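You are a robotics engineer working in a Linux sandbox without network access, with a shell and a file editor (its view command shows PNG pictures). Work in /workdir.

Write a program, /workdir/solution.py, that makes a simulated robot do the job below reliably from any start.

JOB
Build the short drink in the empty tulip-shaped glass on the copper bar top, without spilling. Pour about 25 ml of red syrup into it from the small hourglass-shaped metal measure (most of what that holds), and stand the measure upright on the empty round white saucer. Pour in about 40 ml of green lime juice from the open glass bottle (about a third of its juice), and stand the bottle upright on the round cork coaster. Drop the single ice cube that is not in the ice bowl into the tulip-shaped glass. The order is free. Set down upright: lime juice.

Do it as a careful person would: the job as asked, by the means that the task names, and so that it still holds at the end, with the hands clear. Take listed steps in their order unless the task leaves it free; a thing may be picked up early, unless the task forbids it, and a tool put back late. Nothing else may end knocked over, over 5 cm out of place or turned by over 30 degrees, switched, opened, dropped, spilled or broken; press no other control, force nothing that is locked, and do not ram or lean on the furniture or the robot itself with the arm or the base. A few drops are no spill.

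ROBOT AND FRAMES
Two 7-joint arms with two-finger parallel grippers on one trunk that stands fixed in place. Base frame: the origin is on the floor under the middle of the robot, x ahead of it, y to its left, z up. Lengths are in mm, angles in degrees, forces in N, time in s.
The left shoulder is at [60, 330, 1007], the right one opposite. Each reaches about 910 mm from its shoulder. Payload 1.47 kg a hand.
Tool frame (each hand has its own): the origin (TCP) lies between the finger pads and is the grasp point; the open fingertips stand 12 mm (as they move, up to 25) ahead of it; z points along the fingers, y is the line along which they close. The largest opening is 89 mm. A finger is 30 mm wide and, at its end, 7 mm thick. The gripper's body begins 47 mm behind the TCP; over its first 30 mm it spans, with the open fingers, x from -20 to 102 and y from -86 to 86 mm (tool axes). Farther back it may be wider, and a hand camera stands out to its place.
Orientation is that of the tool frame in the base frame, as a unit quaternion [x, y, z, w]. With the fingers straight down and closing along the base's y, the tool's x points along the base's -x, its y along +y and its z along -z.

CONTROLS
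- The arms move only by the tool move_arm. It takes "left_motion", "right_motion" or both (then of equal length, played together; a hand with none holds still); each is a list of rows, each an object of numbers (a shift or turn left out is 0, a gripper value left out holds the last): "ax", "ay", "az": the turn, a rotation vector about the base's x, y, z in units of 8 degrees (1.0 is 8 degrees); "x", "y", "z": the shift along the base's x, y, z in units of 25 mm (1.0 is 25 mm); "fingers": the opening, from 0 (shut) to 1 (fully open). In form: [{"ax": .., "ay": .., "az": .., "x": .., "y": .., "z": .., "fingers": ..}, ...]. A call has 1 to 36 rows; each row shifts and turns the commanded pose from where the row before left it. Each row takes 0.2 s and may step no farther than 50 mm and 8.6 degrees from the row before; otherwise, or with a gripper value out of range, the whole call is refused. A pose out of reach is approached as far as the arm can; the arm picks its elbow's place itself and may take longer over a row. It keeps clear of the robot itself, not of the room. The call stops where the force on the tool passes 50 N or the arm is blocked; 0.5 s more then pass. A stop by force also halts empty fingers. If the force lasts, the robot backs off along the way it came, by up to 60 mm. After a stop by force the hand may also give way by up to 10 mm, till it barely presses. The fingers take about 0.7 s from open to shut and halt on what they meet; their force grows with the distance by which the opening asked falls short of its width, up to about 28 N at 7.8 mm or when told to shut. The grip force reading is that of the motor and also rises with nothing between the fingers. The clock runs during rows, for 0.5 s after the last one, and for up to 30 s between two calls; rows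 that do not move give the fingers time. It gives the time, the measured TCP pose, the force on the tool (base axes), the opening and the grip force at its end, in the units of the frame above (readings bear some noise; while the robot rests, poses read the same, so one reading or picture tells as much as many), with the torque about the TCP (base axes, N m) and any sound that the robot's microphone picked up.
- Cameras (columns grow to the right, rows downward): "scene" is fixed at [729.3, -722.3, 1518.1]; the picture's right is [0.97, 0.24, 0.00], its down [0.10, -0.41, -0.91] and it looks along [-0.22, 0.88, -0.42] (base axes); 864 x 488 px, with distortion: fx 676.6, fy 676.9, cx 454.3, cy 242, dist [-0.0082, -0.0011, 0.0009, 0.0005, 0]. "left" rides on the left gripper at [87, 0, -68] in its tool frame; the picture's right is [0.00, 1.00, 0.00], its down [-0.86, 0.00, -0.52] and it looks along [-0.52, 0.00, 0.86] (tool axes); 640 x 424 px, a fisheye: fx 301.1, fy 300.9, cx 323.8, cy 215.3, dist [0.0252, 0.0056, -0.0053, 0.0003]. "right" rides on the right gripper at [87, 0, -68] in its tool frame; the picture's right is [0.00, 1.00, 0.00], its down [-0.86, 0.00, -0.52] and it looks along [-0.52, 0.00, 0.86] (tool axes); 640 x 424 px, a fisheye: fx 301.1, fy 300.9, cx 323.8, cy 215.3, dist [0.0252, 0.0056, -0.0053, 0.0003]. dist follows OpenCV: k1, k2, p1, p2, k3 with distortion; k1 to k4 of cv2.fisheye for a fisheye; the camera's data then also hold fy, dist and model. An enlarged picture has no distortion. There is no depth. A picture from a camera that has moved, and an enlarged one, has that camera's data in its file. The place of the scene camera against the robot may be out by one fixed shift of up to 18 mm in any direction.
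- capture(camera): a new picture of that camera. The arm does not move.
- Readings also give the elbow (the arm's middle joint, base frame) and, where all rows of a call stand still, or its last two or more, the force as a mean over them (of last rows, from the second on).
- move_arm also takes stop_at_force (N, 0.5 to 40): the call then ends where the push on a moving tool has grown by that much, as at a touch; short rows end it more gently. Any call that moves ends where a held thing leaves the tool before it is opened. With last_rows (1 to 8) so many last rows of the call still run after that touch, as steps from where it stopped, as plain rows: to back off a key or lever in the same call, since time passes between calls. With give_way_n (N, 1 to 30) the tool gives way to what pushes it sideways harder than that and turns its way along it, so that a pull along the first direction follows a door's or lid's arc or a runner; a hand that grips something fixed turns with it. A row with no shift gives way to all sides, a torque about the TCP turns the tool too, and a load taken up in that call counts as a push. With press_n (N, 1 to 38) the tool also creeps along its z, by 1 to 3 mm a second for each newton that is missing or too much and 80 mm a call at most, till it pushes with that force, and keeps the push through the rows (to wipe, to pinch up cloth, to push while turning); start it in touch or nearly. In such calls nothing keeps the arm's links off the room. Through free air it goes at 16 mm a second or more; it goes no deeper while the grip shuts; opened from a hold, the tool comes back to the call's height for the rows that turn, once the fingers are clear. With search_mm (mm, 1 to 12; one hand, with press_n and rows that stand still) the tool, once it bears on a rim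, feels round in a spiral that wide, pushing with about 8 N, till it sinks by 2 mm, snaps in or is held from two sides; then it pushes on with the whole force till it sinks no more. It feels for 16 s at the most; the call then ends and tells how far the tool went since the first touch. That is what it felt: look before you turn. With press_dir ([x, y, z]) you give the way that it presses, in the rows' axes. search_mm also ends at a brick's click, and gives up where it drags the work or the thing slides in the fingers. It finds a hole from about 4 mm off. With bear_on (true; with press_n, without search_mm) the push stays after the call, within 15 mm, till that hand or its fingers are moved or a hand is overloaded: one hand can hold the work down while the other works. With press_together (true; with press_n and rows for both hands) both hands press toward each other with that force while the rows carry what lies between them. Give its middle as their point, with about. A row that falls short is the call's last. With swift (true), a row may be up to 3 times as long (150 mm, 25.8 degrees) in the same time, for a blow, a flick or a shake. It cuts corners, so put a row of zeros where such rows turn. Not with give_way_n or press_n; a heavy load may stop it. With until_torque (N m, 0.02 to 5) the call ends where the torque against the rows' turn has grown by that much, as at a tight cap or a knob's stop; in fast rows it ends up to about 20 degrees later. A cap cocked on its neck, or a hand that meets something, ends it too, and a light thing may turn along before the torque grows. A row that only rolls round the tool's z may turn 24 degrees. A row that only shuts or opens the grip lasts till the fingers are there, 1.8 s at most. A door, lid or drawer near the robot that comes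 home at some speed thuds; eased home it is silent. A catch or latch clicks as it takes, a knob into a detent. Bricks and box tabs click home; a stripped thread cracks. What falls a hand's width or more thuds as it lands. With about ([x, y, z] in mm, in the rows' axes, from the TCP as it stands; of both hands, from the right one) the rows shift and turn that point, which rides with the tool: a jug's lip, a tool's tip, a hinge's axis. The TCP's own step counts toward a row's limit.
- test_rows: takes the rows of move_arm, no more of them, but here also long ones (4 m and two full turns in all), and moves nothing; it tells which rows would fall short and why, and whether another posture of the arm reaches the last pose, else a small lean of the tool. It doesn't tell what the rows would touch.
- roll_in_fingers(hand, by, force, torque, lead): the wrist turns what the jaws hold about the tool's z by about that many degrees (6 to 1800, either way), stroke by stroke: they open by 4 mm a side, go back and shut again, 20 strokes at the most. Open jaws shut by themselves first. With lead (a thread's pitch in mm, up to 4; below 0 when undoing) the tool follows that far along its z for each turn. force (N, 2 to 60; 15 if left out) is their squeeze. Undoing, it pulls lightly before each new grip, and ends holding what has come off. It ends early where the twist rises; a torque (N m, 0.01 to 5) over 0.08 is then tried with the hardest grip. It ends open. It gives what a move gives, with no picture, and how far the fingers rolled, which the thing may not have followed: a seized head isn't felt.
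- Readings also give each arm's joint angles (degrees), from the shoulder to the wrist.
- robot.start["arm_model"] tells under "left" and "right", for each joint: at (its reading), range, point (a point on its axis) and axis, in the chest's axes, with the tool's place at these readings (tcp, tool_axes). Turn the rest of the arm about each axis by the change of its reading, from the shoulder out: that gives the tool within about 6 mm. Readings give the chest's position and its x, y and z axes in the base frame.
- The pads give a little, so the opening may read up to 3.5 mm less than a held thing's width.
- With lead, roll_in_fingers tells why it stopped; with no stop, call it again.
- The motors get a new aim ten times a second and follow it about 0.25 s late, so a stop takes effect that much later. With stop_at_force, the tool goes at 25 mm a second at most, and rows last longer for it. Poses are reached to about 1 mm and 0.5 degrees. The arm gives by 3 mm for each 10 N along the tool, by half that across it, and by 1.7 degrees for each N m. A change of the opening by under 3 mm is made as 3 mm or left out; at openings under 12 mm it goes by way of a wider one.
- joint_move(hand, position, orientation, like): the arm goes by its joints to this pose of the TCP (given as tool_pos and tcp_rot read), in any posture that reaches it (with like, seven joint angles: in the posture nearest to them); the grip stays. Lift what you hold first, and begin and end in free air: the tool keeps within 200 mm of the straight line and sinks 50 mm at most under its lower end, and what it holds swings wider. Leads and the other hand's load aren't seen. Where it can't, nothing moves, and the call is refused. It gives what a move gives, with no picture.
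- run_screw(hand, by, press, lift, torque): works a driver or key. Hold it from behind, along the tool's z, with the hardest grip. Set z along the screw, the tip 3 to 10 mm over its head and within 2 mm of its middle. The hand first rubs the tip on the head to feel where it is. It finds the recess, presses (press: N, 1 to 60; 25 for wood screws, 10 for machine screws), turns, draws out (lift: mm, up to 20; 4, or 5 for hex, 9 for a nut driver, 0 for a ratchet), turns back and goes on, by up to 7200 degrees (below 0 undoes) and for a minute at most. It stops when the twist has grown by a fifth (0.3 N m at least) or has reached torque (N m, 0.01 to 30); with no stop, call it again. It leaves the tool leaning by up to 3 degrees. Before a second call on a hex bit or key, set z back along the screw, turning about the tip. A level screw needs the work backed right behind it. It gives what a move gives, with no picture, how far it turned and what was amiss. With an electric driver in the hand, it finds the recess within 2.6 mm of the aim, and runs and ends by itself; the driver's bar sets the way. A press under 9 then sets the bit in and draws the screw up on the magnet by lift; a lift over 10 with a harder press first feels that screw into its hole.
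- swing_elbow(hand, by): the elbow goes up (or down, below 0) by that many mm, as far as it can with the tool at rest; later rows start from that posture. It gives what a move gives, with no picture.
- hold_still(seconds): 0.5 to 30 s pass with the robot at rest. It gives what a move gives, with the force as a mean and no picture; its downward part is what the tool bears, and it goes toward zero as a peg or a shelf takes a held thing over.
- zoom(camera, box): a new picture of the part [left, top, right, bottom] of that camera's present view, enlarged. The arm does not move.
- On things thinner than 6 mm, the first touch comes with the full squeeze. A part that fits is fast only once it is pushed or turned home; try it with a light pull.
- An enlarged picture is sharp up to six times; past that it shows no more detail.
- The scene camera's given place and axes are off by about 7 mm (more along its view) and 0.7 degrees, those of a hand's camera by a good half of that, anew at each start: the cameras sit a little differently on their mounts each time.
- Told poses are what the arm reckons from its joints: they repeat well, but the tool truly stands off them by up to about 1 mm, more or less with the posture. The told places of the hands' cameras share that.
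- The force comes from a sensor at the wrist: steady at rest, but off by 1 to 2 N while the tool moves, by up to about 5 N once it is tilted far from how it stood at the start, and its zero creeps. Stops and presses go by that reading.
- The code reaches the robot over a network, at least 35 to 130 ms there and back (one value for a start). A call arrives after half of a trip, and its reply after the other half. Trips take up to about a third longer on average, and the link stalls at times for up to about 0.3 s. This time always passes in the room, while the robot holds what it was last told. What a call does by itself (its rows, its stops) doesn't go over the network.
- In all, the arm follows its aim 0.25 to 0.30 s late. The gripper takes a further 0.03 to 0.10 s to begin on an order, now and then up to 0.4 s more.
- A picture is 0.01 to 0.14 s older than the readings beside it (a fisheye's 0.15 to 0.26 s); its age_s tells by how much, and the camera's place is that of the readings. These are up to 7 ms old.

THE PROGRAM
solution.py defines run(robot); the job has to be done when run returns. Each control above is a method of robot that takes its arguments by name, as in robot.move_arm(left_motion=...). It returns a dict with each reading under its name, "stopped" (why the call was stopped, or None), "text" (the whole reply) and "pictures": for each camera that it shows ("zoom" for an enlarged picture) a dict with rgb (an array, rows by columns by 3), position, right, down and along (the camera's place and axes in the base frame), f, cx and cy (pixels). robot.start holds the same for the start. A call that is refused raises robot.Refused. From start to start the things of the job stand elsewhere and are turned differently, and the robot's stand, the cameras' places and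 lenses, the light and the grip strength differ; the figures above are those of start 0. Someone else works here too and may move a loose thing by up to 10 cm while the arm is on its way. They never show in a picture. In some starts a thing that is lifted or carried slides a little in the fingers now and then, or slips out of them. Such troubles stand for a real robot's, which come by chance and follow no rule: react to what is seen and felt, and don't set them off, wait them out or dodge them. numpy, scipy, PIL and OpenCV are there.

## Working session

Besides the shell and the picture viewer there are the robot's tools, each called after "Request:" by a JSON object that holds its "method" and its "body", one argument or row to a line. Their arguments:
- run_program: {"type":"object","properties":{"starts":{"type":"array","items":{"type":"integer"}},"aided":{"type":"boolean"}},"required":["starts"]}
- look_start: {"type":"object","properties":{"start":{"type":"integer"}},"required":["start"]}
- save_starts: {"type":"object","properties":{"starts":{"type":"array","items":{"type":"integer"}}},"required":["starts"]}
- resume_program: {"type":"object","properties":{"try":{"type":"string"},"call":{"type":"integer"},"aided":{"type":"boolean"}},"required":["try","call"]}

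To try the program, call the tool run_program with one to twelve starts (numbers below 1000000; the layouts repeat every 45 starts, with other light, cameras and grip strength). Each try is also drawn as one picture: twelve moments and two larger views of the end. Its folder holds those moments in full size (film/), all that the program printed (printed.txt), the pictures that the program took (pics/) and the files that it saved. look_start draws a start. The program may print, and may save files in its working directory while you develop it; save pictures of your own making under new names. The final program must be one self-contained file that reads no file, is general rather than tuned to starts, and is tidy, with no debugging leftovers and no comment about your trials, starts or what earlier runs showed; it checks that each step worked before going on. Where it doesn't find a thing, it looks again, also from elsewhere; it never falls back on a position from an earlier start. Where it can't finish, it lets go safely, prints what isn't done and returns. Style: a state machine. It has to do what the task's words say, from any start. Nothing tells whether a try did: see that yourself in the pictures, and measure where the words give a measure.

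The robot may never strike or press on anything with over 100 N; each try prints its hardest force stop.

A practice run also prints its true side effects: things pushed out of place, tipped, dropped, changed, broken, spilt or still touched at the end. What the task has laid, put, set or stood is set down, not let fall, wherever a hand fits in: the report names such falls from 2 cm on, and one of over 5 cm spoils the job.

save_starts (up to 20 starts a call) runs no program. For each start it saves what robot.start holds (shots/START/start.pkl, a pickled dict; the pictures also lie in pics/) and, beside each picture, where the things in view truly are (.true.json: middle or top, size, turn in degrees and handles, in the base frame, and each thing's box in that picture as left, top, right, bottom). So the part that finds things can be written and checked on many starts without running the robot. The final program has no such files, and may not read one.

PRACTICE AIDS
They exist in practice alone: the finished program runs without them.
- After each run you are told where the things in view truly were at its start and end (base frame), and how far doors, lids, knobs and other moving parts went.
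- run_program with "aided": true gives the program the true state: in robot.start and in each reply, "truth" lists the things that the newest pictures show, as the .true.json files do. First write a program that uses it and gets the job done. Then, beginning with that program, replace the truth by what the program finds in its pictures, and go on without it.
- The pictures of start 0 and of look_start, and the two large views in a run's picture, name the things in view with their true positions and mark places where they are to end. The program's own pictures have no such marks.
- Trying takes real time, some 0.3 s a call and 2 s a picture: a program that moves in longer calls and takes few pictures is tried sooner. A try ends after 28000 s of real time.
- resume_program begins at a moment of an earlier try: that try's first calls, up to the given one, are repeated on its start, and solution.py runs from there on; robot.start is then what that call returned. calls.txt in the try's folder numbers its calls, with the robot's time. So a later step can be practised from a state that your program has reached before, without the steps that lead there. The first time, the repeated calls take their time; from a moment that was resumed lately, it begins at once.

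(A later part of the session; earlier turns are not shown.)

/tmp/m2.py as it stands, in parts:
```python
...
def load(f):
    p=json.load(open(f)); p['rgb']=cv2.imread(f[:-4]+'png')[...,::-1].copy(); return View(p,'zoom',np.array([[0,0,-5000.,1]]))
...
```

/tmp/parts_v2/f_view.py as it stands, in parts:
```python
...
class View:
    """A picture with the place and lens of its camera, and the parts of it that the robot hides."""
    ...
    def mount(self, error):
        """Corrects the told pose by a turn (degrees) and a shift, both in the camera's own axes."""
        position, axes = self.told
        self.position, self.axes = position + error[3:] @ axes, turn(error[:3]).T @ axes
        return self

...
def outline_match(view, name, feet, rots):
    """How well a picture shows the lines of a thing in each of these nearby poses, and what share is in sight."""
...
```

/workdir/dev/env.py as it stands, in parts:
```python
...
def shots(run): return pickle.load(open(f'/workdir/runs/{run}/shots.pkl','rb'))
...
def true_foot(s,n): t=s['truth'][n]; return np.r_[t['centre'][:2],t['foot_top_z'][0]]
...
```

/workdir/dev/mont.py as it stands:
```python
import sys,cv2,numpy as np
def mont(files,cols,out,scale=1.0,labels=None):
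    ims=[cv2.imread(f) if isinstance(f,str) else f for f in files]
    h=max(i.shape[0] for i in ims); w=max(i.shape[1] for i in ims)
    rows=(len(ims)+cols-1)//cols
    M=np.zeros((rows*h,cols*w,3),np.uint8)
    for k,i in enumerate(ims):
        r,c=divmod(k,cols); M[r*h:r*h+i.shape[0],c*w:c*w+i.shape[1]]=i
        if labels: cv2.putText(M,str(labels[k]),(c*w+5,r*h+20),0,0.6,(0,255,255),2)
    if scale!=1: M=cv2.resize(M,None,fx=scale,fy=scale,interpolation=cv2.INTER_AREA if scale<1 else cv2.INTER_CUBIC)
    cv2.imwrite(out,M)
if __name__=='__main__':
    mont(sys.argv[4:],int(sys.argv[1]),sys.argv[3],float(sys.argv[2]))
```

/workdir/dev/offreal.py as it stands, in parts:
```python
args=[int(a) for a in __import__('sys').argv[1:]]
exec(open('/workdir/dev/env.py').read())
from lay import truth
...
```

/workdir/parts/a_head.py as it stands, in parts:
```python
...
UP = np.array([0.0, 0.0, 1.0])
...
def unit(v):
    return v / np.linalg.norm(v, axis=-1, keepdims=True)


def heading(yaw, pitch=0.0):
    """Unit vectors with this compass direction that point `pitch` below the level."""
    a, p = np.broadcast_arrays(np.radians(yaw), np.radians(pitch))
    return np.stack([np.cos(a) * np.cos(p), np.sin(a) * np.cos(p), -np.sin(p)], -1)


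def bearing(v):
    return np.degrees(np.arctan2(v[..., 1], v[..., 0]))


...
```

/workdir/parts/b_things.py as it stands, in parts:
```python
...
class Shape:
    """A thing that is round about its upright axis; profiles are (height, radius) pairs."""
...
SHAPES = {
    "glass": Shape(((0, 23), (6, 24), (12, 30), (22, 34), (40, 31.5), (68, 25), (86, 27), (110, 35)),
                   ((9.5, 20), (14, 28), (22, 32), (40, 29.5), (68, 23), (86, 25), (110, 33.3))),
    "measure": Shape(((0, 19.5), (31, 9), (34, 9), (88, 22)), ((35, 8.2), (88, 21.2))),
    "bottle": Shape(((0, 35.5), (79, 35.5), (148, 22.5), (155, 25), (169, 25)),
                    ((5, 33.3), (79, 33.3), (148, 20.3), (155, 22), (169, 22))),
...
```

```bash
cd /workdir && cat parts/h_scout.py parts/g_survey.py parts/e_rig.py
```

```text
# ---------------------------------------------------------------- looking about

def hidden_share(eyes, targets, room, balls):
    """For each eye, the share of the targets that the things in the room or these balls hide from it."""
    rays, offsets = unit(eyes[:, None] - targets), balls[:, :3] - targets[:, None]
    ahead = np.maximum(np.einsum("eti,tbi->etb", rays, offsets), 0)
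    by_balls = (offsets ** 2).sum(-1) - ahead ** 2 < (balls[:, 3] + 6.0) ** 2
    by_things = room.distance(targets[:, None] + np.arange(15.0, 450.0, 12.0)[:, None] * rays[:, :, None]) < 7.0
    return (by_balls.any(-1) | by_things.any(-1)).mean(1)


class Scout:
    """Takes the hand cameras about, high over the bar top, and takes their pictures."""

    # Where the camera surveys the bar top from, and where it rests: x, y on the hand's own side, z, and its pitch.
    EYES = ((340, 530, 1420, 88), (345, 290, 1420, 88), (310, 70, 1370, 72), (450, 170, 1370, 78),
            (600, 60, 1370, 84), (740, 160, 1370, 90), (590, 280, 1370, 84), (730, 400, 1370, 90),
            (610, 520, 1370, 84), (460, 380, 1370, 80), (440, 620, 1370, 80))
    REST = (500, 660, 1480)

    def __init__(self, rig):
        self.rig, self.errors, self.rests = rig, {}, {}
        heights = np.outer(Room.GRID[0] > TABLE_FRONT, np.full(len(Room.GRID[1]), TALLEST))
        self.sky = Room(Room.field_of(heights), {})     # what is free whatever stands on the bar top

    def view(self, hand, picture):
        balls = np.concatenate([self.rig.balls(side) for side in HANDS])
        return View(picture, hand, balls).mount(self.errors.get(hand, np.zeros(6)))

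    def capture(self, hand):
        self.rig.wait(0.5)      # pictures are older than the readings, so the arm has to be at rest
        return self.view(hand, self.rig.call("capture", camera=hand)["pictures"][hand])

    def close_up(self, hand, point, reach):
        """An enlarged picture of what lies within reach of a point."""
        lens, (place, rot) = self.rig.robot.start["pictures"][hand], self.rig.pose(hand)
        local = CAMERA_AXES @ ((point - place) @ rot - CAMERA_AT)
        middle = lens["f"] * np.arccos(unit(local)[2]) * unit(local[:2]) + [lens["cx"], lens["cy"]]
        half = lens["f"] * reach / np.linalg.norm(local)
        box = np.clip(np.r_[middle - half, middle + half], 0, np.tile(lens["rgb"].shape[1::-1], 2))
        return self.view(hand, self.rig.call("zoom", camera=hand, box=box.tolist())["pictures"]["zoom"])

    def aim(self, hand, eye, yaw, pitch, scatter=1.0):
        """Takes the camera to about this place and direction; tells whether it got there."""
        rig, room = self.rig, replace(self.sky, other=self.rig.outline(OTHER[hand]))
        off = rig.rng.normal(0, 1, (300, 6)) * rig.rng.uniform(0, 1, (300, 1))
        eye = eye + rig.rng.normal(0, 30.0 * (scatter - 1), 3) * [1, 1, 0]
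        plans = camera_postures(rig.arms[hand], room, rig.joints(hand), eye + off[:, :3] * [25, 25, 15],
                                yaw + off[:, 3] * 20, pitch + off[:, 4] * 6, off[:, 5] * 8, 0.3 * (off ** 2).sum(1))
        return self.take_first(hand, plans, room)

    def take_first(self, hand, plans, room):
        """Takes the arm to the first of these postures that has a way to it; tells whether one had."""
        for i in range(min(len(plans), 3)):
            try:
                self.rig.travel(hand, plans["q"][i], room)
                return True
            except NoWay:
                continue
        return False

    def survey(self, scatter):
        """Pictures of the whole bar top, from places that scatter so much; both hands end at rest."""
        sides = {"left": np.array([1.0, 1.0, 1.0]), "right": np.array([1.0, -1.0, 1.0])}
        inmost_last = sorted(HANDS, key=lambda hand: -(self.rig.pose(hand)[0] * sides[hand])[1])
        views = [self.capture(hand) for hand in HANDS]
        for hands, eyes in ((inmost_last, self.EYES[:1]), (HANDS, self.EYES[1:])):
            for hand in hands:
                for *eye, pitch in eyes:
                    eye = sides[hand] * eye
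                    if self.aim(hand, eye, 0.6 * bearing(eye - self.rig.arms[hand].shoulder), pitch, scatter):
                        views.append(self.capture(hand))
                if len(eyes) > 1:
                    self.aim(hand, sides[hand] * self.REST, 35.0 * sides[hand][1], 65.0)
                    views.append(self.capture(hand))
                    self.rests[hand] = self.rig.joints(hand)
        self.errors = self.errors or mount_errors(views)
        return [view.mount(self.errors[view.camera]) for view in views]

    def rest(self, hand, room):
        if hand in self.rests:
            self.rig.travel(hand, self.rests[hand], room)

    def watch(self, hand, targets, room, balls, outlines):
        """Takes the camera to where neither the room nor these balls hide the targets.

        The arm stays clear of these outlines of the other one, the first of which is how that stands now.
        The view is kept flat, as from higher up the rim of the glass would cover the level of the drink.
        """
        rig, count = self.rig, 1200
        yaw, pitch, away = (rig.rng.uniform(*span, count) for span in ((-150, 150), (24, 44), (400, 850)))
        eyes = targets.mean(0) - away[:, None] * heading(yaw, pitch)
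        cost = away / 150.0 + np.maximum(pitch - 35.0, 0) / 3.0 + 25.0 * hidden_share(eyes, targets, room, balls)
        off = rig.rng.uniform(-1, 1, (3, count))
        well_clear = replace(self.sky, other=outlines + [0, 0, 0, 25.0])
        plans = camera_postures(rig.arms[hand], well_clear, rig.joints(hand), eyes,
                                yaw + 22.0 * off[0], pitch + 8.0 + 12.0 * off[1], 10.0 * off[2], cost)
        if not self.take_first(hand, plans, replace(self.sky, other=outlines[0])):
            raise Trouble(f"the {hand} hand finds no place to watch from")
        rig.wait(1.0)
# ---------------------------------------------------------------- what stands on the bar top

COPPER, WHITE, CORK, LIME = (0.0, 0.0, 0.0), (-0.33, -0.35, 0.36), (-0.15, -0.05, 0.25), (-0.22, -0.02, -0.06)


@dataclass(frozen=True)
class Look:
    """How a thing is known from above. Tints are log(red/green), log(green/blue) and half the log brightness."""
    ring: tuple         # height and radius of its plainest rim
    tints: tuple        # (height, radius, tint against the bar top) of circles on or round it
    least: float        # score from which it counts as found


LOOKS = {
    "coaster": Look((6, 50), ((6, 35, CORK),), 0.3),
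    "saucer": Look((20, 74.5), ((12, 55, WHITE),), 0.35),
    "glass": Look((110, 34), ((105, 20, COPPER),), 0.19),
    "measure": Look((88, 21.5), (), 0.24),
    "bottle": Look((169, 24), ((169, 14, COPPER), (14, 18, LIME)), 0.17),
    "cube": Look((25, 14), ((22, 7, WHITE), (0, 34, COPPER)), 0.15),
}


class Sweep:
    """Lays the edges of many views on level planes; they add up only at the height where they truly are."""

    CELL, LOW, SHAPE = 2.0, np.array([280.0, -780.0]), (400, 790)
    HEIGHTS = np.arange(0.0, 270.0, 4.0)
    FULL = np.float32(500)      # layers are kept as whole numbers, of which this one stands for 1
    MARGIN = 1.12               # on the height of the clutter

    def __init__(self, views):
        middle = plane_grid((450.0, -500.0), (900.0, 500.0), 10.0)
        self.copper = {hand: np.median(np.concatenate([view.sample(view.logs, middle)[view.shows(middle)]
                                                       for view in views if view.camera == hand]), 0) for hand in HANDS}
        self.views, self.layers, self.corners = views, [], []
        for view in views:
            grid = plane_grid(view.position[:2] - 680.0, view.position[:2] + 680.0, self.CELL)
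            clear = ndimage.minimum_filter(view.shows(grid), 4)
            left, top, width, height = cv2.boundingRect(clear.astype(np.uint8))
            grid, clear = (part[top:top + height + 1, left:left + width + 1] for part in (grid, clear))
            green = (view.sample(blur(view.logs, 1.0), grid) - self.copper[view.camera]) @ [-0.5, 1.0, -0.5] > 0.3
            layer = np.dstack([edge_field(view.sample(view.logs, grid)), clear, ndimage.maximum_filter(green, 3)])
            self.layers.append(np.round(layer * clear[..., None] * self.FULL).astype(np.int16))
            self.corners.append(grid[0, 0, :2].copy())

    def _mapping(self, i, height):
        eye = self.views[i].position
        scale = (eye[2] - TABLE) / (eye[2] - TABLE - height)
        offset = (eye[:2] + (self.LOW - eye[:2]) * scale - self.corners[i]) / self.CELL
        return np.array([[scale, 0.0, offset[1]], [0.0, scale, offset[0]]])

    def _laid(self, layer, i, height):
        flags = cv2.INTER_LINEAR | cv2.WARP_INVERSE_MAP
        return cv2.warpAffine(layer, self._mapping(i, height), self.SHAPE[::-1], flags=flags)

    def total(self, height):
        """The sum of the edges on this plane, how many views show each spot, and how many show it green."""
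        total = sum(self._laid(layer, i, height) for i, layer in enumerate(self.layers)) / self.FULL
        return total[..., :2], total[..., 2], total[..., 3]

    def rings(self, height, radius):
        """How clearly a level ring of this size shows round each spot."""
        edges, count, _ = self.total(height)
        reach = int(radius / self.CELL) + 4
        x, y = np.mgrid[-reach:reach + 1, -reach:reach + 1] * self.CELL
        band, twice = np.exp(-((np.hypot(x, y) - radius) / 2.0) ** 2), 2 * np.arctan2(y, x)
        return sum(cv2.filter2D(edges[..., i] / (count + 2.0), -1, band * wave(twice) / band.sum())
                   for i, wave in enumerate((np.cos, np.sin)))

    def tint(self, points):
        """The usual tint that the steeper views show at these points."""
        logs = []
        for view in self.views:
            usable = view.shows(points[None])[0] & (unit(view.position - points)[:, 2] > 0.6)
            logs.append(view.sample(view.logs, points[None])[0][usable] - self.copper[view.camera])
        logs = np.concatenate(logs) @ np.array([[1, -1, 0], [0, 1, -1], [1 / 6, 1 / 6, 1 / 6]]).T
        return np.median(logs, 0) if len(logs) else np.full(3, np.inf)

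    def find(self, name, stands=(), last=None):
        """The foot and the turn of a thing on the bar top or on one of these stands; None if it is not seen.

        Where the thing was last, its outline is enough to know it by.
        """
        look, best = LOOKS[name], (LOOKS[name].least, None)
        for base in (0.0, STAND_HEIGHT)[:1 + bool(stands)]:
            rings = self.rings(look.ring[0] + base, look.ring[1])
            for _ in range(5):
                clarity, index = peak(rings)
                cv2.circle(rings, (int(index[1]), int(index[0])), 15, 0.0, -1)
                foot = on_table(self.LOW + index * self.CELL, base)
                top = foot + look.ring[0] * UP
                views = [view for view in self.views if view.shows(np.array([[foot, top]])).all()]
                if not views or any(np.linalg.norm(foot - stand) < 35.0 for stand in stands) != (base > 0):
                    continue
                views.sort(key=lambda view: np.linalg.norm(view.position - top))
                fitted, yaw, match = fit_standing(views[:6], name, foot, reach=4.0, yaw_reach=45.0)
                amiss = sum(np.sum((self.tint(foot + z * UP + r * heading(np.arange(0, 360, 20.0))) - tint) ** 2)
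                            for z, r, tint in look.tints)
                stayed = last is not None and np.linalg.norm(foot - last) < 10.0
                score = (clarity + match) / 2 * (1.0 if stayed else np.exp(-amiss / 0.45 ** 2))
                if score > best[0]:
                    best = score, ((foot + fitted) / 2, yaw)
        return best[1]

    def cube_in(self, glass, level):
        """Whether an ice cube shows on the drink in most of the steeper views; the rim can look like one in a few."""
        top = glass + level * UP
        shares = [cube_share(drink_top(view, glass, level)) for view in self.views
                  if view.shows(top[None, None]).all() and unit(view.position - top)[2] > 0.6]
        return bool(shares) and np.percentile(shares, 25) > CUBE_SHARE

    def clutter(self, things):
        """The height of all but these things, on the grid of the room; what no view shows counts as tall."""
        solid = self.agreement()
        front = np.argmax(np.median(solid[0, :130, 190:-190], 1)) + 6       # the near edge of the bar top
        solid = solid > 0.8 * self.FULL
        for height, plane in zip(self.HEIGHTS, solid):      # leaves have few clear edges, but their colour tells
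            _, count, green = self.total(height * self.MARGIN)
            plane |= green > np.maximum(0.7 * count, 2.5)
        solid[self.HEIGHTS < 14.0] = solid[:, :front] = False
        level, row, column = np.nonzero(solid)
        points = on_table(self.LOW + np.c_[row, column] * self.CELL, self.HEIGHTS[level])
        solid[solid] = np.all([SHAPES[name].distance(foot, points) > 12.0 for name, foot in things.items()], 0)
        clusters = ndimage.label(ndimage.maximum_filter(solid, (3, 4, 4)))[0][solid]
        solid[solid] = np.bincount(clusters)[clusters] >= 60
        tops = np.zeros(self.SHAPE, np.float32)
        for level, height in enumerate(self.HEIGHTS):
            rims = cv2.morphologyEx(solid[level:].any(0).astype(np.uint8), cv2.MORPH_CLOSE, np.ones((9, 9)))
            for rim in cv2.findContours(rims, cv2.RETR_EXTERNAL, cv2.CHAIN_APPROX_SIMPLE)[0]:
                one_thing = cv2.minEnclosingCircle(rim)[1] * self.CELL < 65.0
                cv2.fillPoly(tops, [cv2.convexHull(rim) if one_thing else rim], height * self.MARGIN)
        tops[front:][self.total(16.0)[1][front:] < 2] = TALLEST
        rows, columns = (np.round((axis - low) / self.CELL).astype(int) for axis, low in zip(Room.GRID, self.LOW))
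        cells = np.ix_(rows.clip(0, self.SHAPE[0] - 1), columns.clip(0, self.SHAPE[1] - 1))
        return np.minimum(cv2.dilate(tops, np.ones((2, 2)))[cells], TALLEST)

    def agreement(self):
        """For each height, how well the views agree on edges; each edge counts only where it fits best."""
        strengths, rivals = np.empty((len(self.HEIGHTS), *self.SHAPE), np.int16), []
        for height, strength in zip(self.HEIGHTS, strengths):
            edges, count, _ = self.total(height)
            strength[:] = self.FULL * np.hypot(edges[..., 0], edges[..., 1]) / np.sqrt(count + 2.0)
        for i, layer in enumerate(self.layers):
            rivals.append(np.zeros(layer.shape[:2], np.int16))
            for height, strength in zip(self.HEIGHTS, strengths):
                in_view = cv2.warpAffine(strength, self._mapping(i, height), layer.shape[1::-1])
                np.maximum(rivals[i], in_view, out=rivals[i])
        for height, strength in zip(self.HEIGHTS, strengths):
            total = np.zeros((*self.SHAPE, 4), np.float32)
            for i, (layer, rival) in enumerate(zip(self.layers, rivals)):
                laid = self._laid(layer, i, height)
                laid[strength <= np.float32(0.85) * self._laid(rival, i, height), :2] = 0
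                total += laid
            strength[:] = np.hypot(total[..., 0], total[..., 1]) / np.sqrt(total[..., 2] / self.FULL + 2.0)
        return strengths
# ---------------------------------------------------------------- moving the robot

PLUMB = np.radians(8.0)     # joint moves do not stop where the upper arm is more upright than this
CAMERA_AT = np.array([87.0, 0.0, -68.0])
CAMERA_DIP = 31.0       # the hand camera looks this much below the fingers
CAMERA_AXES = np.array([[0.0, 1.0, 0.0], [-0.857, 0.0, -0.515], [-0.515, 0.0, 0.857]])    # right, down, along


@dataclass(frozen=True)
class Pace:
    """Limits of a move; a degree of turn counts for `lever` mm."""
    speed: float
    acceleration: float
    lever: float


BRISK, STEADY = Pace(200.0, 600.0, 6.0), Pace(130.0, 150.0, 5.0)
CAREFUL, GENTLE, BRIMFUL = Pace(70.0, 250.0, 4.0), Pace(30.0, 40.0, 4.0), Pace(30.0, 12.0, 5.0)


def joint_route(arm, room, start, goal, opening, barred):
    """Postures that lead from start to goal by free, straight joint moves, wide of the barred ones."""
    ends = room.spare(arm, np.array([start, goal]), opening)
    least = min(ends.min() - 1.0, 0.0)

    def price(a, b, steps=24):
        a, b = np.broadcast_arrays(a, b)
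        postures = a[:, None] + np.linspace(0, 1, steps)[:, None] * (b - a)[:, None]
        spare = room.spare(arm, postures, opening)
        for q in barred:
            wide = 0.8 * min(np.linalg.norm(q - start), np.linalg.norm(q - goal), 0.7)
            spare[np.linalg.norm(postures - q, axis=-1) < wide] = -np.inf
        length = np.linalg.norm((b - a) * [1.5, 1.5, 1.0, 1.0, 0.5, 0.6, 0.3], axis=1)
        tightness = np.exp(-np.maximum(spare, -50.0) / 15.0).mean(1)
        return np.where(spare.min(1) > least, length * (1 + 6.0 * tightness) + 0.1, np.inf)

    for spread in (0.3, 0.5, 0.8):
        share = arm.rng.choice([0.0, 0.25, 0.5, 0.75, 1.0], (500, 1))
        vias = start + share * (goal - start) + arm.rng.normal(0, spread, (500, 7)) * arm.rng.uniform(0.2, 1, (500, 1))
        vias = np.clip(vias, arm.low + 0.15, arm.high - 0.15)
        vias = np.r_[[start, goal], vias[(room.spare(arm, vias, opening) > 20.0) & (arm.cramp(vias) < 0.5)][:200]]
        out, home = price(start, vias), price(vias, goal)
        out[0] = home[1] = 0.0
        apart = np.linalg.norm(vias[:, None] - vias, axis=-1)
        first, last = np.unravel_index(np.argsort((out[:, None] + apart + home).ravel())[:300], apart.shape)
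        total = out[first] + np.where(first == last, 0.0, price(vias[first], vias[last])) + home[last]
        for i in np.argsort(total)[:10]:
            route = np.array([start, vias[first[i]], vias[last[i]], goal])
            if np.isfinite(total[i]) and np.isfinite(price(route[:-1], route[1:], 160)).all():
                return route
    return None


class Rig:
    """The robot with its latest readings, and moves that are smooth and checked."""

    ROW_TIME, MOST_ROWS = 0.2, 36
    JOINT_STEP = np.radians([30.0, 30.0, 30.0, 30.0, 40.0, 40.0, 60.0])

    def __init__(self, robot):
        self.robot, self.state, self.rng = robot, dict(robot.start), np.random.default_rng(0)
        chest = np.array(robot.start["chest position"])
        self.arms = {hand: Arm(robot.start["arm_model"][hand], chest, self.rng) for hand in HANDS}

    def call(self, control, **arguments):
        try:
            reply = getattr(self.robot, control)(**arguments)
        except self.robot.Refused as refusal:
            raise Trouble(f"{control} was refused: {refusal}")
        self.state.update(reply)
        return reply

    def pose(self, hand):
        return np.array(self.state[f"{hand}_tool_pos"]), Rotation.from_quat(self.state[f"{hand}_tcp_rot"]).as_matrix()

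    def joints(self, hand):
        return np.radians(self.state[f"{hand}_joint angles"])

    def opening(self, hand):
        return self.state[f"{hand}_grip_width"]

    def outline(self, hand):
        return self.arms[hand].outline(self.joints(hand))

    def balls(self, hand):
        """Balls (x, y, z, radius) that cover the arm and its hand as they are now."""
        centres, radii, _, _ = self.arms[hand].body(self.joints(hand), self.opening(hand))
        place, rot = self.pose(hand)
        centres[len(Arm.LINKS):] = place + hand_balls(self.opening(hand))[0] @ rot.T
        return np.c_[centres, radii + 2.0]

    def wait(self, seconds):
        self.call("hold_still", seconds=seconds)

    def play(self, hand, places, rots, **options):
        """One row to each of these tool poses; tells why the call stopped, if it did."""
        place, rot = self.pose(hand)
        shifts = np.diff(np.r_[[place], places], axis=0) / 25.0
        turns = turn_between(np.r_[[rot], rots[:-1]], rots) / 8.0
        rows = [dict(zip(("x", "y", "z", "ax", "ay", "az"), row)) for row in np.c_[shifts, turns].tolist()]
        return self.call("move_arm", **{f"{hand}_motion": rows}, **options)["stopped"]

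    def glide(self, hand, places, rots, pace):
        """Moves through these tool poses, easing in at the start and out at the end."""
        place, rot = self.pose(hand)
        places, rots = np.r_[[place], places], np.r_[[rot], rots]
        shifts, turns = np.diff(places, axis=0), turn_between(rots[:-1], rots[1:])
        marks = np.r_[0, np.cumsum(np.sqrt((shifts ** 2 + (pace.lever * turns) ** 2).sum(1)) + 1e-6)]
        if marks[-1] < 2.0:
            return
        parts = int(marks[-1] * 1.5 / pace.speed / (self.ROW_TIME * self.MOST_ROWS)) + 1
        length = marks[-1] / parts
        seconds = max(1.5 * length / pace.speed, np.sqrt(6.0 * length / pace.acceleration))
        s = np.linspace(0, 1, int(np.clip(np.ceil(seconds / self.ROW_TIME), 1, self.MOST_ROWS)) + 1)[1:]
        for part in range(parts):
            at = np.interp((part + s * s * (3 - 2 * s)) * length, marks, np.arange(len(marks)))
            leg = np.minimum(at.astype(int), len(shifts) - 1)
            share = (at - leg)[:, None]
            path = places[leg] + share * shifts[leg], turn(share * turns[leg]) @ rots[leg]
            stopped = self.play(hand, *path)
            place, rot = self.pose(hand)
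            short, askew = np.linalg.norm(place - path[0][-1]), np.linalg.norm(turn_between(rot, path[1][-1]))
            if stopped or short > 5.0 or askew > 3.0:
                raise Trouble(f"the {hand} arm did not get through: {stopped or 'out of reach'}")

    def shift(self, hand, by, pace):
        place, rot = self.pose(hand)
        self.glide(hand, [place + by], [rot], pace)

    def lower(self, hand, place, rot):
        """Lowers the tool toward this pose, or a little past it, till what it holds bears on something."""
        for _ in range(12):
            start = self.pose(hand)[0][2] - place[2]
            heights = np.arange(start - 1.5, -8.0, -1.5)[:self.MOST_ROWS, None]
            if not len(heights):
                break
            touched = self.play(hand, place + heights * UP, np.tile(rot, (len(heights), 1, 1)), stop_at_force=3.0)
            end = self.pose(hand)[0][2] - place[2]
            if touched and min(end, start - end) < 3.0:     # an early touch counts once it is felt twice
                return
        raise Trouble("nothing bears the thing that is set down")

    def fingers(self, hand, *openings):
        """Takes the fingers through these openings, one to a row."""
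        rows = [{"fingers": float(np.clip(opening / MAX_OPENING, 0, 1))} for opening in openings]
        self.call("move_arm", **{f"{hand}_motion": rows})

    def travel(self, hand, goal, room):
        """Takes the empty hand to a posture, by short joint moves along a free route."""
        arm, barred = self.arms[hand], []
        if np.abs(goal - self.joints(hand)).max() < 0.01:
            return
        for _ in range(6):
            route = joint_route(arm, room, self.joints(hand), goal, self.opening(hand), barred)
            if route is None:
                break
            stops = []
            for a, b in zip(route, route[1:]):
                steps = int(np.ceil(np.abs((b - a) / self.JOINT_STEP).max()))
                between = np.linspace(a, b, steps + 1)[1:-1]
                stops += [*between[np.abs(between[:, 1]) > PLUMB], b][:steps]
            for q in stops:
                off = self.joint_step(hand, q)
                if off > 45.0 and not (np.isfinite(off) and q is stops[-1]):
                    barred.append((q + self.joints(hand)) / 2 if q is stops[-1] else q)
                    break
            else:
                return
        raise NoWay(f"no free way for the {hand} arm")

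    def joint_step(self, hand, q):
        """One joint move; tells how far the arm ends from the posture that was asked for."""
        arm = self.arms[hand]
        points, _, place, rot = arm.forward(q)
        try:
            stopped = self.call("joint_move", hand=hand, position=place.tolist(), like=np.degrees(q).tolist(),
                                orientation=Rotation.from_matrix(rot).as_quat().tolist())["stopped"]
        except Trouble:
            return np.inf
        if stopped:
            raise Trouble(f"the {hand} arm was stopped: {stopped}")
        reached = self.joints(hand)
        return max(np.linalg.norm(arm.forward(reached)[0] - points, axis=1).max(), 60.0 * np.abs(reached - q).max())


def camera_postures(arm, room, q, eyes, gaze_yaw, gaze_pitch, roll, cost):
    """Free postures, the best first, that put the hand's camera at one of these places and directions."""
    rot = turn(roll[:, None] * heading(gaze_yaw, gaze_pitch)) @ tool_axes(gaze_yaw, gaze_pitch - CAMERA_DIP)
    place = eyes - rot @ CAMERA_AT
    plans, planner = Batch(cost=cost, eye=eyes, opening=np.full(len(cost), MAX_OPENING)), Planner(arm, room)
    plans = Batch.join([planner.postures(plans, place, rot, room, near) for near in (None, q)])
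    if len(plans):
        plans = plans.take((arm.cramp(plans["q"]) < 0.5) & (plans["q"][:, 5] > np.radians(20.0)))
    if len(plans):
        play = np.minimum(plans["q"] - arm.low, arm.high - plans["q"]).min(1)
        spare = room.spare(arm, plans["q"], MAX_OPENING)
        travel = np.linalg.norm(plans["q"] - q, axis=1)
        plans["cost"] += travel + np.exp((0.2 - play) / 0.15) + 3.0 * np.exp(-spare / 20.0)
    return plans.best(5)
```

```bash
cd /workdir && cat dev/env.py; sed -n '/^def plan_moves/,$p' parts/d_plan.py; ls -d runs/*/ | sed 's/_start.*//' | sort | uniq -c | tr '\n' ' '; ls runs/*/shots.pkl | wc -l; df -h /workdir | tail -1
```

```text
import pickle,sys,time,glob; sys.path.insert(0,'/workdir/dev')
for f in sorted(glob.glob('/workdir/parts/*.py')): exec(compile(open(f).read(),f,'exec'))
from mont import mont
np.set_printoptions(precision=1,suppress=True,linewidth=180)
NAMES={'glass':'tulip glass','measure':'spirit measure','bottle':'lime juice bottle','cube':'ice cube','coaster':'coaster','saucer':'saucer'}
def shots(run): return pickle.load(open(f'/workdir/runs/{run}/shots.pkl','rb'))
def surveyed(run): return pickle.load(open(f'/workdir/runs/{run}/survey.pkl','rb'))
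def true_heights(T,m=3):
    H=np.zeros((len(Room.GRID[0]),len(Room.GRID[1])))
    for k,t in T.items():
        if isinstance(k,tuple) and t.get('foot_top_z',[0,0])[1]>TABLE:
            c=t['centre']; r=max(t['size'][:2])/2
            H=np.maximum(H,(t['foot_top_z'][1]-TABLE)*(np.hypot(Room.GRID[0][:,None]-c[0],Room.GRID[1]-c[1])<r+m))
    return H
def true_things(T): return {k:np.r_[T[v]['centre'][:2],T[v]['foot_top_z'][0]] for k,v in NAMES.items()}
_ARMS={}
def arms_of(st):
    if not _ARMS: _ARMS.update({h:Arm(st['arm_model'][h],np.array(st['chest position']),np.random.default_rng(0)) for h in HANDS})
    return _ARMS
def to_view(s,arms):
    balls=[]
    for h in HANDS:
        c,r,_,_=arms[h].body(s['joints'][h],s.get('openings',{}).get(h,89.))
        if h==s['hand']:
            p,R=s['pose']; hb,hr=hand_balls(s.get('openings',{}).get(h,89.)); c[len(Arm.LINKS):]=p+hb@R.T
            keep=np.ones(len(r),bool); keep[len(Arm.LINKS):len(Arm.LINKS)+2]=False; c,r=c[keep],r[keep]
        balls.append(np.c_[c,r+2])
    return View(s,s['hand'],np.concatenate(balls))
def load_views(run):
    views,T,st=surveyed(run); arms=arms_of(st)
    return [to_view(s,arms) for s in views],T,st
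import os
def calibrated(run):
    V,T,st=load_views(run); f=f'/workdir/runs/{run}/mount.pkl'
    if not os.path.exists(f): pickle.dump(mount_errors(V),open(f,'wb'))
    E=pickle.load(open(f,'rb'))
    return [v.mount(E[v.camera]) for v in V],T,st,E
def job_shots(run):
    S,E,T,ST=pickle.load(open(f'/workdir/runs/{run}/shots.pkl','rb')); return S,E,T,ST
def job_view(s,E): return View(s,s['hand'],s['balls']).mount(E[s['hand']])
def true_foot(s,n): t=s['truth'][n]; return np.r_[t['centre'][:2],t['foot_top_z'][0]]
def scatter(x,y,c,lx='',ly='',size=560):
    im=np.full((size,size,3),255,np.uint8); x0,x1,y0,y1=x.min(),x.max(),y.min(),y.max()
    cols=cv2.applyColorMap(np.clip(c*255,0,255).astype(np.uint8)[:,None],cv2.COLORMAP_TURBO)[:,0]
    for i in np.argsort(c): cv2.circle(im,(int(20+(x[i]-x0)/(x1-x0)*(size-40)),int(size-20-(y[i]-y0)/(y1-y0)*(size-50))),3,cols[i].tolist(),-1)
    cv2.putText(im,f'{lx} {x0:.0f}..{x1:.0f}  {ly} {y0:.0f}..{y1:.0f}',(5,16),0,0.55,(0,0,0),1); cv2.rectangle(im,(0,0),(size-1,size-1),(0,0,0)); return im
def plan_moves(arms, room, parked, to_pour, to_stand, effort=1.0, budget=120):
    """The cheapest series of moves that does what is left (lazy best-first search); None if there is none.

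    The pours keep their order and the cube comes last: only the red of the syrup shows the level well.
    """
    spots, known, order = parking_spots(room, 6), {}, itertools.count()

    def work_out(move, places):
        options = []
        for hand in HANDS:
            planner = Planner(arms[hand], replace(room, things=places, other=parked[OTHER[hand]]), effort)
            key = (hand, move.name, move.pours, *(tuple(foot) for foot in places.values()))
            if key not in known:
                known[key] = planner.grasps(move.name, move.pours)
                known[key] = planner.pours(known[key], move.name) if move.pours else known[key]
            plans = planner.set_downs(known[key], move.name, move.spot)
            if len(plans):
                options.append((plans["cost"].min(), hand, plans.best()))
        cost, move.hand, move.plan = min(options, default=(None, None, None))
        return cost

    def estimate(paid, pours, stands):
        return paid + 1.5 * (MOVE_COST * len(stands) + POUR_COST * len(pours))

    for name in to_stand:
        alone = room.without(*(other for other in TASKS if other != name))
        if not any(len(Planner(arms[hand], alone, effort).grasps(name, False)) for hand in HANDS):
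            return None
    queue = [(0.0, next(order), 0.0, [], room.things, list(to_pour), set(to_stand))]
    while queue and len(known) < budget:
        _, _, paid, moves, places, pours, stands = heapq.heappop(queue)
        if moves and moves[-1].plan is None:
            move = moves[-1]
            cost = work_out(move, places)
            if cost is not None:
                places = {**places, move.name: move.plan["stand_at"][0]}
                pours = pours[move.pours:]
                stands = stands - {move.name} if move.spot is None else stands
                paid += cost + MOVE_COST - 4.0
                heapq.heappush(queue, (estimate(paid, pours, stands), next(order), paid, moves, places, pours, stands))
            continue
        if not stands:
            return moves
        for name in (name for name in TASKS if name in stands):
            held = sum(move.name == name for move in moves)
            others = [foot for other, foot in places.items() if other != name]
            free = [spot for spot in spots if held < 2 and np.linalg.norm(spot - others, axis=1).min() > 110.0]
            due, waits = name in pours[:1], name in pours[1:] or (name == "cube" and pours)
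            options = [] if waits else [(0.0, Move(name, due))]
            for rank, spot in enumerate(free):
                options += [(MOVE_COST + rank + (not pour), Move(name, pour, spot)) for pour in {False, due}]
            for extra, move in options:
                heapq.heappush(queue, (estimate(paid, pours, stands) + extra, next(order), paid,
                                       moves + [move], places, pours, stands))
    return None
      1 runs/004       1 runs/005       1 runs/006       1 runs/007       1 runs/008       1 runs/009       1 runs/010       1 runs/011       1 runs/012       1 runs/013       1 runs/014       1 runs/015       1 runs/016       1 runs/017       1 runs/018       4 runs/019       1 runs/020       1 runs/021       1 runs/022       1 runs/023       1 runs/024       1 runs/025       1 runs/026       1 runs/027       1 runs/028       6 runs/029       6 runs/030       6 runs/031       1 runs/032       1 runs/033       2 runs/034       6 runs/036       1 runs/037       1 runs/038       1 runs/039       1 runs/040       1 runs/041       1 runs/042       6 runs/043       6 runs/044       6 runs/045      10 runs/046       8 runs/047       1 runs/049       1 runs/050      10 runs/051       1 runs/052       1 runs/053       1 runs/054       1 runs/056       1 runs/057       1 runs/058       1 runs/059       1 runs/060       1 runs/061       1 runs/062       1 runs/063       1 runs/064      10 runs/065      12 runs/066       1 runs/067       1 runs/068       1 runs/069       1 runs/070       8 runs/071 105
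/dev/vda        252G   13G   69G  16% /
```

```bash
cd /workdir && export OMP_NUM_THREADS=1 OPENBLAS_NUM_THREADS=1 && cat > /tmp/collect.py <<'E'
exec(open('/workdir/dev/env.py').read())
import os
out=[]
for f in sorted(glob.glob('/workdir/runs/*/shots.pkl')):
    run=f.split('/')[-2]
    if int(run[:3])<36: continue
    try: S,E,T,ST=pickle.load(open(f,'rb'))
    except Exception as e: print(run,'bad',e); continue
    groups=[]
    for s in S:
        if s.get('model')=='fisheye' or s['rgb'].shape[0]==424 or s.get('state') not in('pour','drop') or not s.get('truth') or not s['truth'].get('glass'): continue
        if groups and np.linalg.norm(np.subtract(groups[-1][-1]['position'],s['position']))<1: groups[-1].append(s)
        else: groups.append([s])
    for g in groups:
        keep=[dict({k:s[k] for k in ('rgb','position','right','down','along','f','cx','cy','hand','balls','state','call')},name=s['hold'][0],foot=true_foot(s,'glass'),error=E[s['hand']]) for s in g]
        out.append((run,keep))
    print(run,[(g[0]['hold'][0][0],len(g)) for g in groups],flush=True)
os.makedirs('/tmp/zooms',exist_ok=True)
for i,o in enumerate(out): pickle.dump(o,open('/tmp/zooms/%03d.pkl'%i,'wb'))
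E
python3 /tmp/collect.py 2>&1 | tail -90; du -sh /tmp/zooms
```

```text
036_start18 [('m', 4), ('b', 6), ('b', 8), ('c', 3)]
036_start19 []
036_start20 [('m', 4), ('b', 2), ('b', 1)]
036_start21 []
036_start22 [('m', 4), ('b', 9), ('c', 3)]
036_start23 [('m', 4), ('b', 8), ('c', 3)]
039_start21 []
040_start21 []
041_start21 []
042_start21 []
043_start14 [('m', 4), ('b', 8), ('c', 3)]
043_start19 [('m', 4), ('b', 7), ('c', 3)]
043_start20 [('m', 4), ('b', 7), ('c', 3)]
043_start21 [('m', 4), ('b', 8), ('c', 3)]
043_start22 [('m', 4), ('b', 8), ('c', 3)]
043_start24 [('m', 4), ('b', 8), ('c', 3)]
044_start26 [('m', 3), ('b', 8), ('c', 3)]
044_start27 [('m', 3), ('b', 7), ('c', 3)]
044_start28 []
044_start29 [('m', 3), ('b', 9), ('c', 3)]
044_start32 []
044_start35 [('m', 3), ('b', 7), ('c', 3)]
045_start28 [('m', 3), ('b', 8), ('c', 3)]
045_start30 [('m', 3), ('b', 8), ('c', 3)]
045_start31 [('m', 3), ('b', 8), ('c', 3)]
045_start32 []
045_start33 [('m', 3), ('b', 8), ('c', 3)]
045_start34 [('m', 3), ('b', 7), ('c', 3)]
046_start32 [('m', 3), ('b', 8), ('c', 3)]
046_start36 [('m', 3), ('b', 8), ('c', 3)]
046_start37 [('m', 3), ('b', 9), ('c', 3)]
046_start38 [('m', 3), ('b', 8), ('c', 3)]
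046_start39 [('m', 3), ('b', 8), ('c', 3)]
046_start40 [('m', 3), ('b', 8), ('c', 3)]
046_start41 [('m', 3), ('b', 8), ('c', 3)]
046_start42 [('m', 3), ('b', 8), ('c', 3)]
046_start43 [('m', 3), ('b', 8), ('c', 3)]
046_start44 [('m', 1), ('m', 3), ('b', 8), ('c', 3)]
047_start50 [('m', 3), ('b', 8), ('c', 3)]
047_start53 [('m', 3), ('b', 7), ('c', 3)]
047_start66 [('m', 3), ('b', 8), ('c', 3)]
047_start74 [('m', 3), ('b', 8), ('c', 3)]
047_start82 [('m', 3), ('b', 8), ('c', 3)]
047_start83 [('m', 3), ('b', 8), ('c', 3)]
047_start88 [('m', 3), ('b', 7), ('c', 3)]
047_start89 [('m', 3), ('b', 8), ('c', 3)]
049_start82 [('c', 3)]
050_start82 [('c', 3)]
052_start108 [('m', 3), ('b', 8), ('c', 3)]
066_start119 []
066_start120 []
066_start121 []
066_start123 []
066_start124 []
066_start125 []
066_start126 []
066_start127 []
066_start128 []
066_start129 []
066_start130 []
070_start164 [('m', 3), ('b', 8), ('c', 3)]
071_start165 [('m', 5), ('m', 2), ('m', 2), ('m', 5), ('m', 5), ('m', 5)]
071_start166 [('m', 3), ('b', 8), ('c', 3)]
071_start167 [('m', 3), ('b', 8), ('c', 3)]
071_start168 [('m', 3), ('b', 8), ('c', 3)]
071_start169 [('m', 3), ('b', 8), ('c', 3)]
071_start170 [('m', 3), ('b', 8), ('c', 3)]
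071_start171 [('m', 3), ('b', 8), ('c', 3)]
071_start172 [('m', 3), ('b', 8), ('c', 3)]
799M	/tmp/zooms
```

```bash
cd /workdir && export OMP_NUM_THREADS=1 OPENBLAS_NUM_THREADS=1 && cat > /tmp/prof.py <<'E'
exec(open('/workdir/dev/env.py').read())
G=SHAPES['glass']
def profile(v,foot,extra):
    along=heading(bearing(foot-v.position)); aside=np.cross(UP,along)
    a,b=np.meshgrid(np.arange(-26,27.),np.arange(-8,9.),indexing='ij')
    feet=foot+a.reshape(-1,1)*along+b.reshape(-1,1)*aside
    class S2(Shape):
        def lines(self,eye):
            p,d=Shape.lines(self,eye)
            for z,r in extra:
                ang=np.linspace(0,360,int(2.5*r),endpoint=False); p=np.r_[p,r*heading(ang)+z*UP]; d=np.r_[d,heading(ang+90.)]
            return p,d
    SHAPES['g2']=S2(G.outside,G.inside)
    m,share=outline_match(v,'g2',feet,np.tile(np.eye(3),(len(feet),1,1)))
    return m.reshape(a.shape).max(1),share
def peaks(p):
    i=np.argmax(p); q=np.where((np.abs(np.arange(len(p))-i)>5)&(p>=ndimage.maximum_filter1d(p,5)),p,-1); j=np.argmax(q)
    return '%+3d %.2f / %+3d %.2f'%(i-26,p[i],j-26,q[j])
rows=[]
for f in sorted(glob.glob('/tmp/zooms/*.pkl')):
    run,g=pickle.load(open(f,'rb')); s=g[0]
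    if s['name']!='measure' or len(g)<3: continue
    vs=[View(s,s['hand'],s['balls']).mount(s['error']) for s in (g[0],g[2])]; d=vs[0].position-s['foot']
    p0,sh=profile(vs[0],s['foot'],[]); p1,_=profile(vs[0],s['foot'],[(9.5,20)]); p2,_=profile(vs[1],s['foot'],[])
    print(f[-7:-4],run,'away %3.0f el %2.0f seen %.2f'%(np.linalg.norm(d),np.degrees(np.arcsin(unit(d)[2])),sh),'|',peaks(p0),'|',peaks(p1),'|',peaks(p2),flush=True)
E
python3 /tmp/prof.py
```

```text
000 036_start18 away 785 el 39 seen 1.00 |  -4 0.34 /  +4 0.27 |  -4 0.34 /  +3 0.25 |  -4 0.34 /  +4 0.27
004 036_start20 away 663 el 30 seen 1.00 |  -6 0.32 / +11 0.19 |  -5 0.29 / +12 0.16 |  -6 0.32 /  +3 0.20
007 036_start22 away 734 el 38 seen 1.00 |  -6 0.35 / +10 0.23 |  -6 0.32 /  +3 0.26 |  -6 0.36 / +10 0.23
010 036_start23 away 769 el 35 seen 1.00 |  -3 0.33 /  +8 0.20 |  -2 0.32 / -26 -1.00 |  -3 0.33 /  +8 0.20
013 043_start14 away 751 el 35 seen 1.00 |  -3 0.25 /  +6 0.19 |  -2 0.25 / +14 0.14 |  -3 0.26 /  +5 0.19
016 043_start19 away 596 el 37 seen 0.95 |  -4 0.35 /  +3 0.29 |  -4 0.32 /  +2 0.26 |  -5 0.35 /  +3 0.29
019 043_start20 away 779 el 28 seen 1.00 |  -4 0.32 / +10 0.16 |  -3 0.29 / +14 0.13 |  -4 0.32 / +13 0.16
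022 043_start21 away 701 el 46 seen 0.78 |  +0 0.34 /  -9 0.16 |  +0 0.37 / +26 0.04 |  +0 0.33 /  -9 0.17
025 043_start22 away 558 el 50 seen 0.73 |  -4 0.34 / -11 0.20 |  -4 0.37 / -24 0.02 |  -4 0.34 / -11 0.20
028 043_start24 away 605 el 42 seen 1.00 |  -2 0.30 /  +5 0.20 |  -2 0.31 / +24 0.05 |  -2 0.30 /  +5 0.20
031 044_start26 away 816 el 32 seen 0.98 |  +1 0.28 / +16 0.22 |  +2 0.27 / +10 0.20 |  +2 0.29 /  +9 0.22
034 044_start27 away 657 el 40 seen 0.94 |  -3 0.30 /  +4 0.22 |  -3 0.29 /  +4 0.23 |  -3 0.27 / -14 0.18
037 044_start29 away 691 el 45 seen 0.88 |  -3 0.33 / +26 0.03 |  -3 0.33 / +26 0.02 |  -3 0.33 / -12 0.15
040 044_start35 away 694 el 44 seen 1.00 |  -1 0.34 /  +6 0.24 |  -1 0.33 / +26 0.04 |  -1 0.32 /  -9 0.17
043 045_start28 away 695 el 43 seen 0.93 |  -2 0.32 /  +6 0.27 |  -2 0.34 / -10 0.18 |  -2 0.30 / -12 0.19
046 045_start30 away 733 el 42 seen 0.92 |  -6 0.33 /  +2 0.29 |  -6 0.35 / -26 -1.00 |  -6 0.31 /  +9 0.15
049 045_start31 away 770 el 33 seen 0.98 |  -3 0.35 /  +9 0.29 |  -3 0.33 /  +6 0.24 |  -3 0.34 /  +6 0.25
052 045_start33 away 654 el 30 seen 1.00 |  -6 0.29 / +16 0.15 |  -5 0.29 / +14 0.12 |  -6 0.31 / +13 0.08
055 045_start34 away 776 el 34 seen 1.00 |  -2 0.32 / +12 0.23 |  -3 0.32 / +10 0.20 |  -3 0.31 / +11 0.22
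058 046_start32 away 838 el 30 seen 0.94 |  -4 0.40 / -26 -1.00 |  -4 0.37 / +13 0.15 |  -5 0.39 / +26 0.06
061 046_start36 away 603 el 43 seen 0.89 |  -4 0.35 /  +3 0.30 |  -4 0.38 / +24 -0.01 |  -4 0.34 / -13 0.19
064 046_start37 away 574 el 52 seen 0.89 |  -1 0.37 / +25 0.06 |  -2 0.39 / +24 0.03 |  -2 0.36 / +24 0.12
067 046_start38 away 607 el 49 seen 0.80 |  -2 0.40 /  +7 0.30 |  -1 0.41 /  -8 0.21 |  -2 0.38 /  -9 0.22
070 046_start39 away 687 el 40 seen 0.95 |  +0 0.34 /  +7 0.27 |  +0 0.34 / -24 0.02 |  +0 0.34 /  -9 0.18
073 046_start40 away 720 el 36 seen 1.00 |  -1 0.33 / -11 0.16 |  -1 0.31 / -26 0.01 |  -2 0.33 / +18 0.12
076 046_start41 away 731 el 36 seen 0.91 |  -1 0.31 /  +7 0.26 |  -1 0.29 /  +7 0.27 |  +0 0.30 /  +8 0.25
079 046_start42 away 606 el 32 seen 1.00 |  -9 0.28 /  +0 0.25 | -10 0.30 / +25 0.07 |  -9 0.26 /  -2 0.24
082 046_start43 away 597 el 58 seen 1.00 |  -2 0.34 / +17 0.12 |  -2 0.30 /  +7 0.16 |  -2 0.31 / +11 0.16
086 046_start44 away 672 el 39 seen 1.00 |  -7 0.27 /  +0 0.21 |  -7 0.29 / -22 0.07 |  -7 0.26 / -17 0.15
089 047_start50 away 835 el 32 seen 1.00 |  -7 0.29 /  +9 0.18 |  -6 0.28 /  +4 0.15 |  -6 0.29 /  +3 0.15
092 047_start53 away 702 el 39 seen 0.92 |  -2 0.35 /  +7 0.31 |  -2 0.36 / -10 0.21 |  -2 0.35 /  +5 0.28
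095 047_start66 away 836 el 31 seen 0.97 |  -4 0.33 / +11 0.23 |  -3 0.31 /  +7 0.20 |  -4 0.30 /  +5 0.23
098 047_start74 away 724 el 41 seen 0.89 |  -3 0.36 /  +5 0.33 |  -3 0.36 / -26 -1.00 |  -3 0.36 / -12 0.20
101 047_start82 away 710 el 39 seen 0.88 |  -1 0.30 /  +6 0.26 |  -1 0.28 /  +5 0.25 |  -2 0.28 / -11 0.16
104 047_start83 away 702 el 37 seen 0.92 |  -3 0.42 /  +5 0.30 |  -3 0.40 /  +5 0.34 |  -3 0.38 /  +4 0.26
107 047_start88 away 652 el 43 seen 1.00 |  +1 0.29 /  +8 0.22 |  +1 0.31 /  -9 0.09 |  +1 0.29 / +17 0.13
110 047_start89 away 656 el 40 seen 1.00 |  -4 0.31 /  +5 0.25 |  -3 0.34 / -26 -1.00 |  -3 0.30 / +11 0.15
115 052_start108 away 701 el 41 seen 0.87 |  -2 0.39 / -26 0.13 |  -2 0.38 / -26 0.08 |  -3 0.37 / -12 0.21
118 070_start164 away 700 el 39 seen 0.80 |  -3 0.34 /  +7 0.32 |  -3 0.34 / -21 0.07 |  -3 0.34 /  +4 0.27
121 071_start165 away 836 el 31 seen 0.66 | +13 0.30 /  -5 0.28 |  -5 0.28 /  +2 0.25 |  -5 0.27 /  +4 0.26
124 071_start165 away 648 el 42 seen 1.00 |  -2 0.28 / +12 0.16 |  -2 0.25 / -10 0.17 |  -2 0.29 / -11 0.15
125 071_start165 away 703 el 37 seen 0.75 |  -4 0.35 /  +4 0.28 |  -4 0.29 /  +3 0.22 |  -3 0.34 /  +5 0.27
126 071_start165 away 735 el 39 seen 0.81 |  -5 0.29 /  +1 0.21 |  -5 0.23 /  +1 0.20 |  -5 0.29 /  +1 0.21
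127 071_start166 away 831 el 34 seen 1.00 |  -7 0.34 /  +3 0.23 |  -6 0.32 /  +3 0.21 |  -7 0.31 /  +1 0.20
130 071_start167 away 809 el 33 seen 1.00 |  -2 0.35 / +14 0.26 |  -2 0.36 / +14 0.21 |  -3 0.35 / +13 0.19
133 071_start168 away 703 el 39 seen 1.00 |  -3 0.27 /  +7 0.24 |  -2 0.32 / -26 0.04 |  -4 0.26 / -12 0.19
136 071_start169 away 749 el 36 seen 1.00 |  -8 0.38 /  +1 0.21 |  -8 0.36 / +26 0.02 |  -8 0.33 /  -1 0.20
139 071_start170 away 747 el 35 seen 0.89 |  -2 0.40 /  +9 0.30 |  -1 0.37 / -26 0.03 |  -1 0.38 / -26 -1.00
142 071_start171 away 777 el 34 seen 0.82 |  +0 0.37 / -26 0.08 |  +1 0.35 / -24 0.06 |  +1 0.33 /  +7 0.26
145 071_start172 away 719 el 39 seen 0.97 |  -5 0.30 /  +5 0.22 |  -4 0.27 / +20 0.09 |  -4 0.29 / +26 0.10
```

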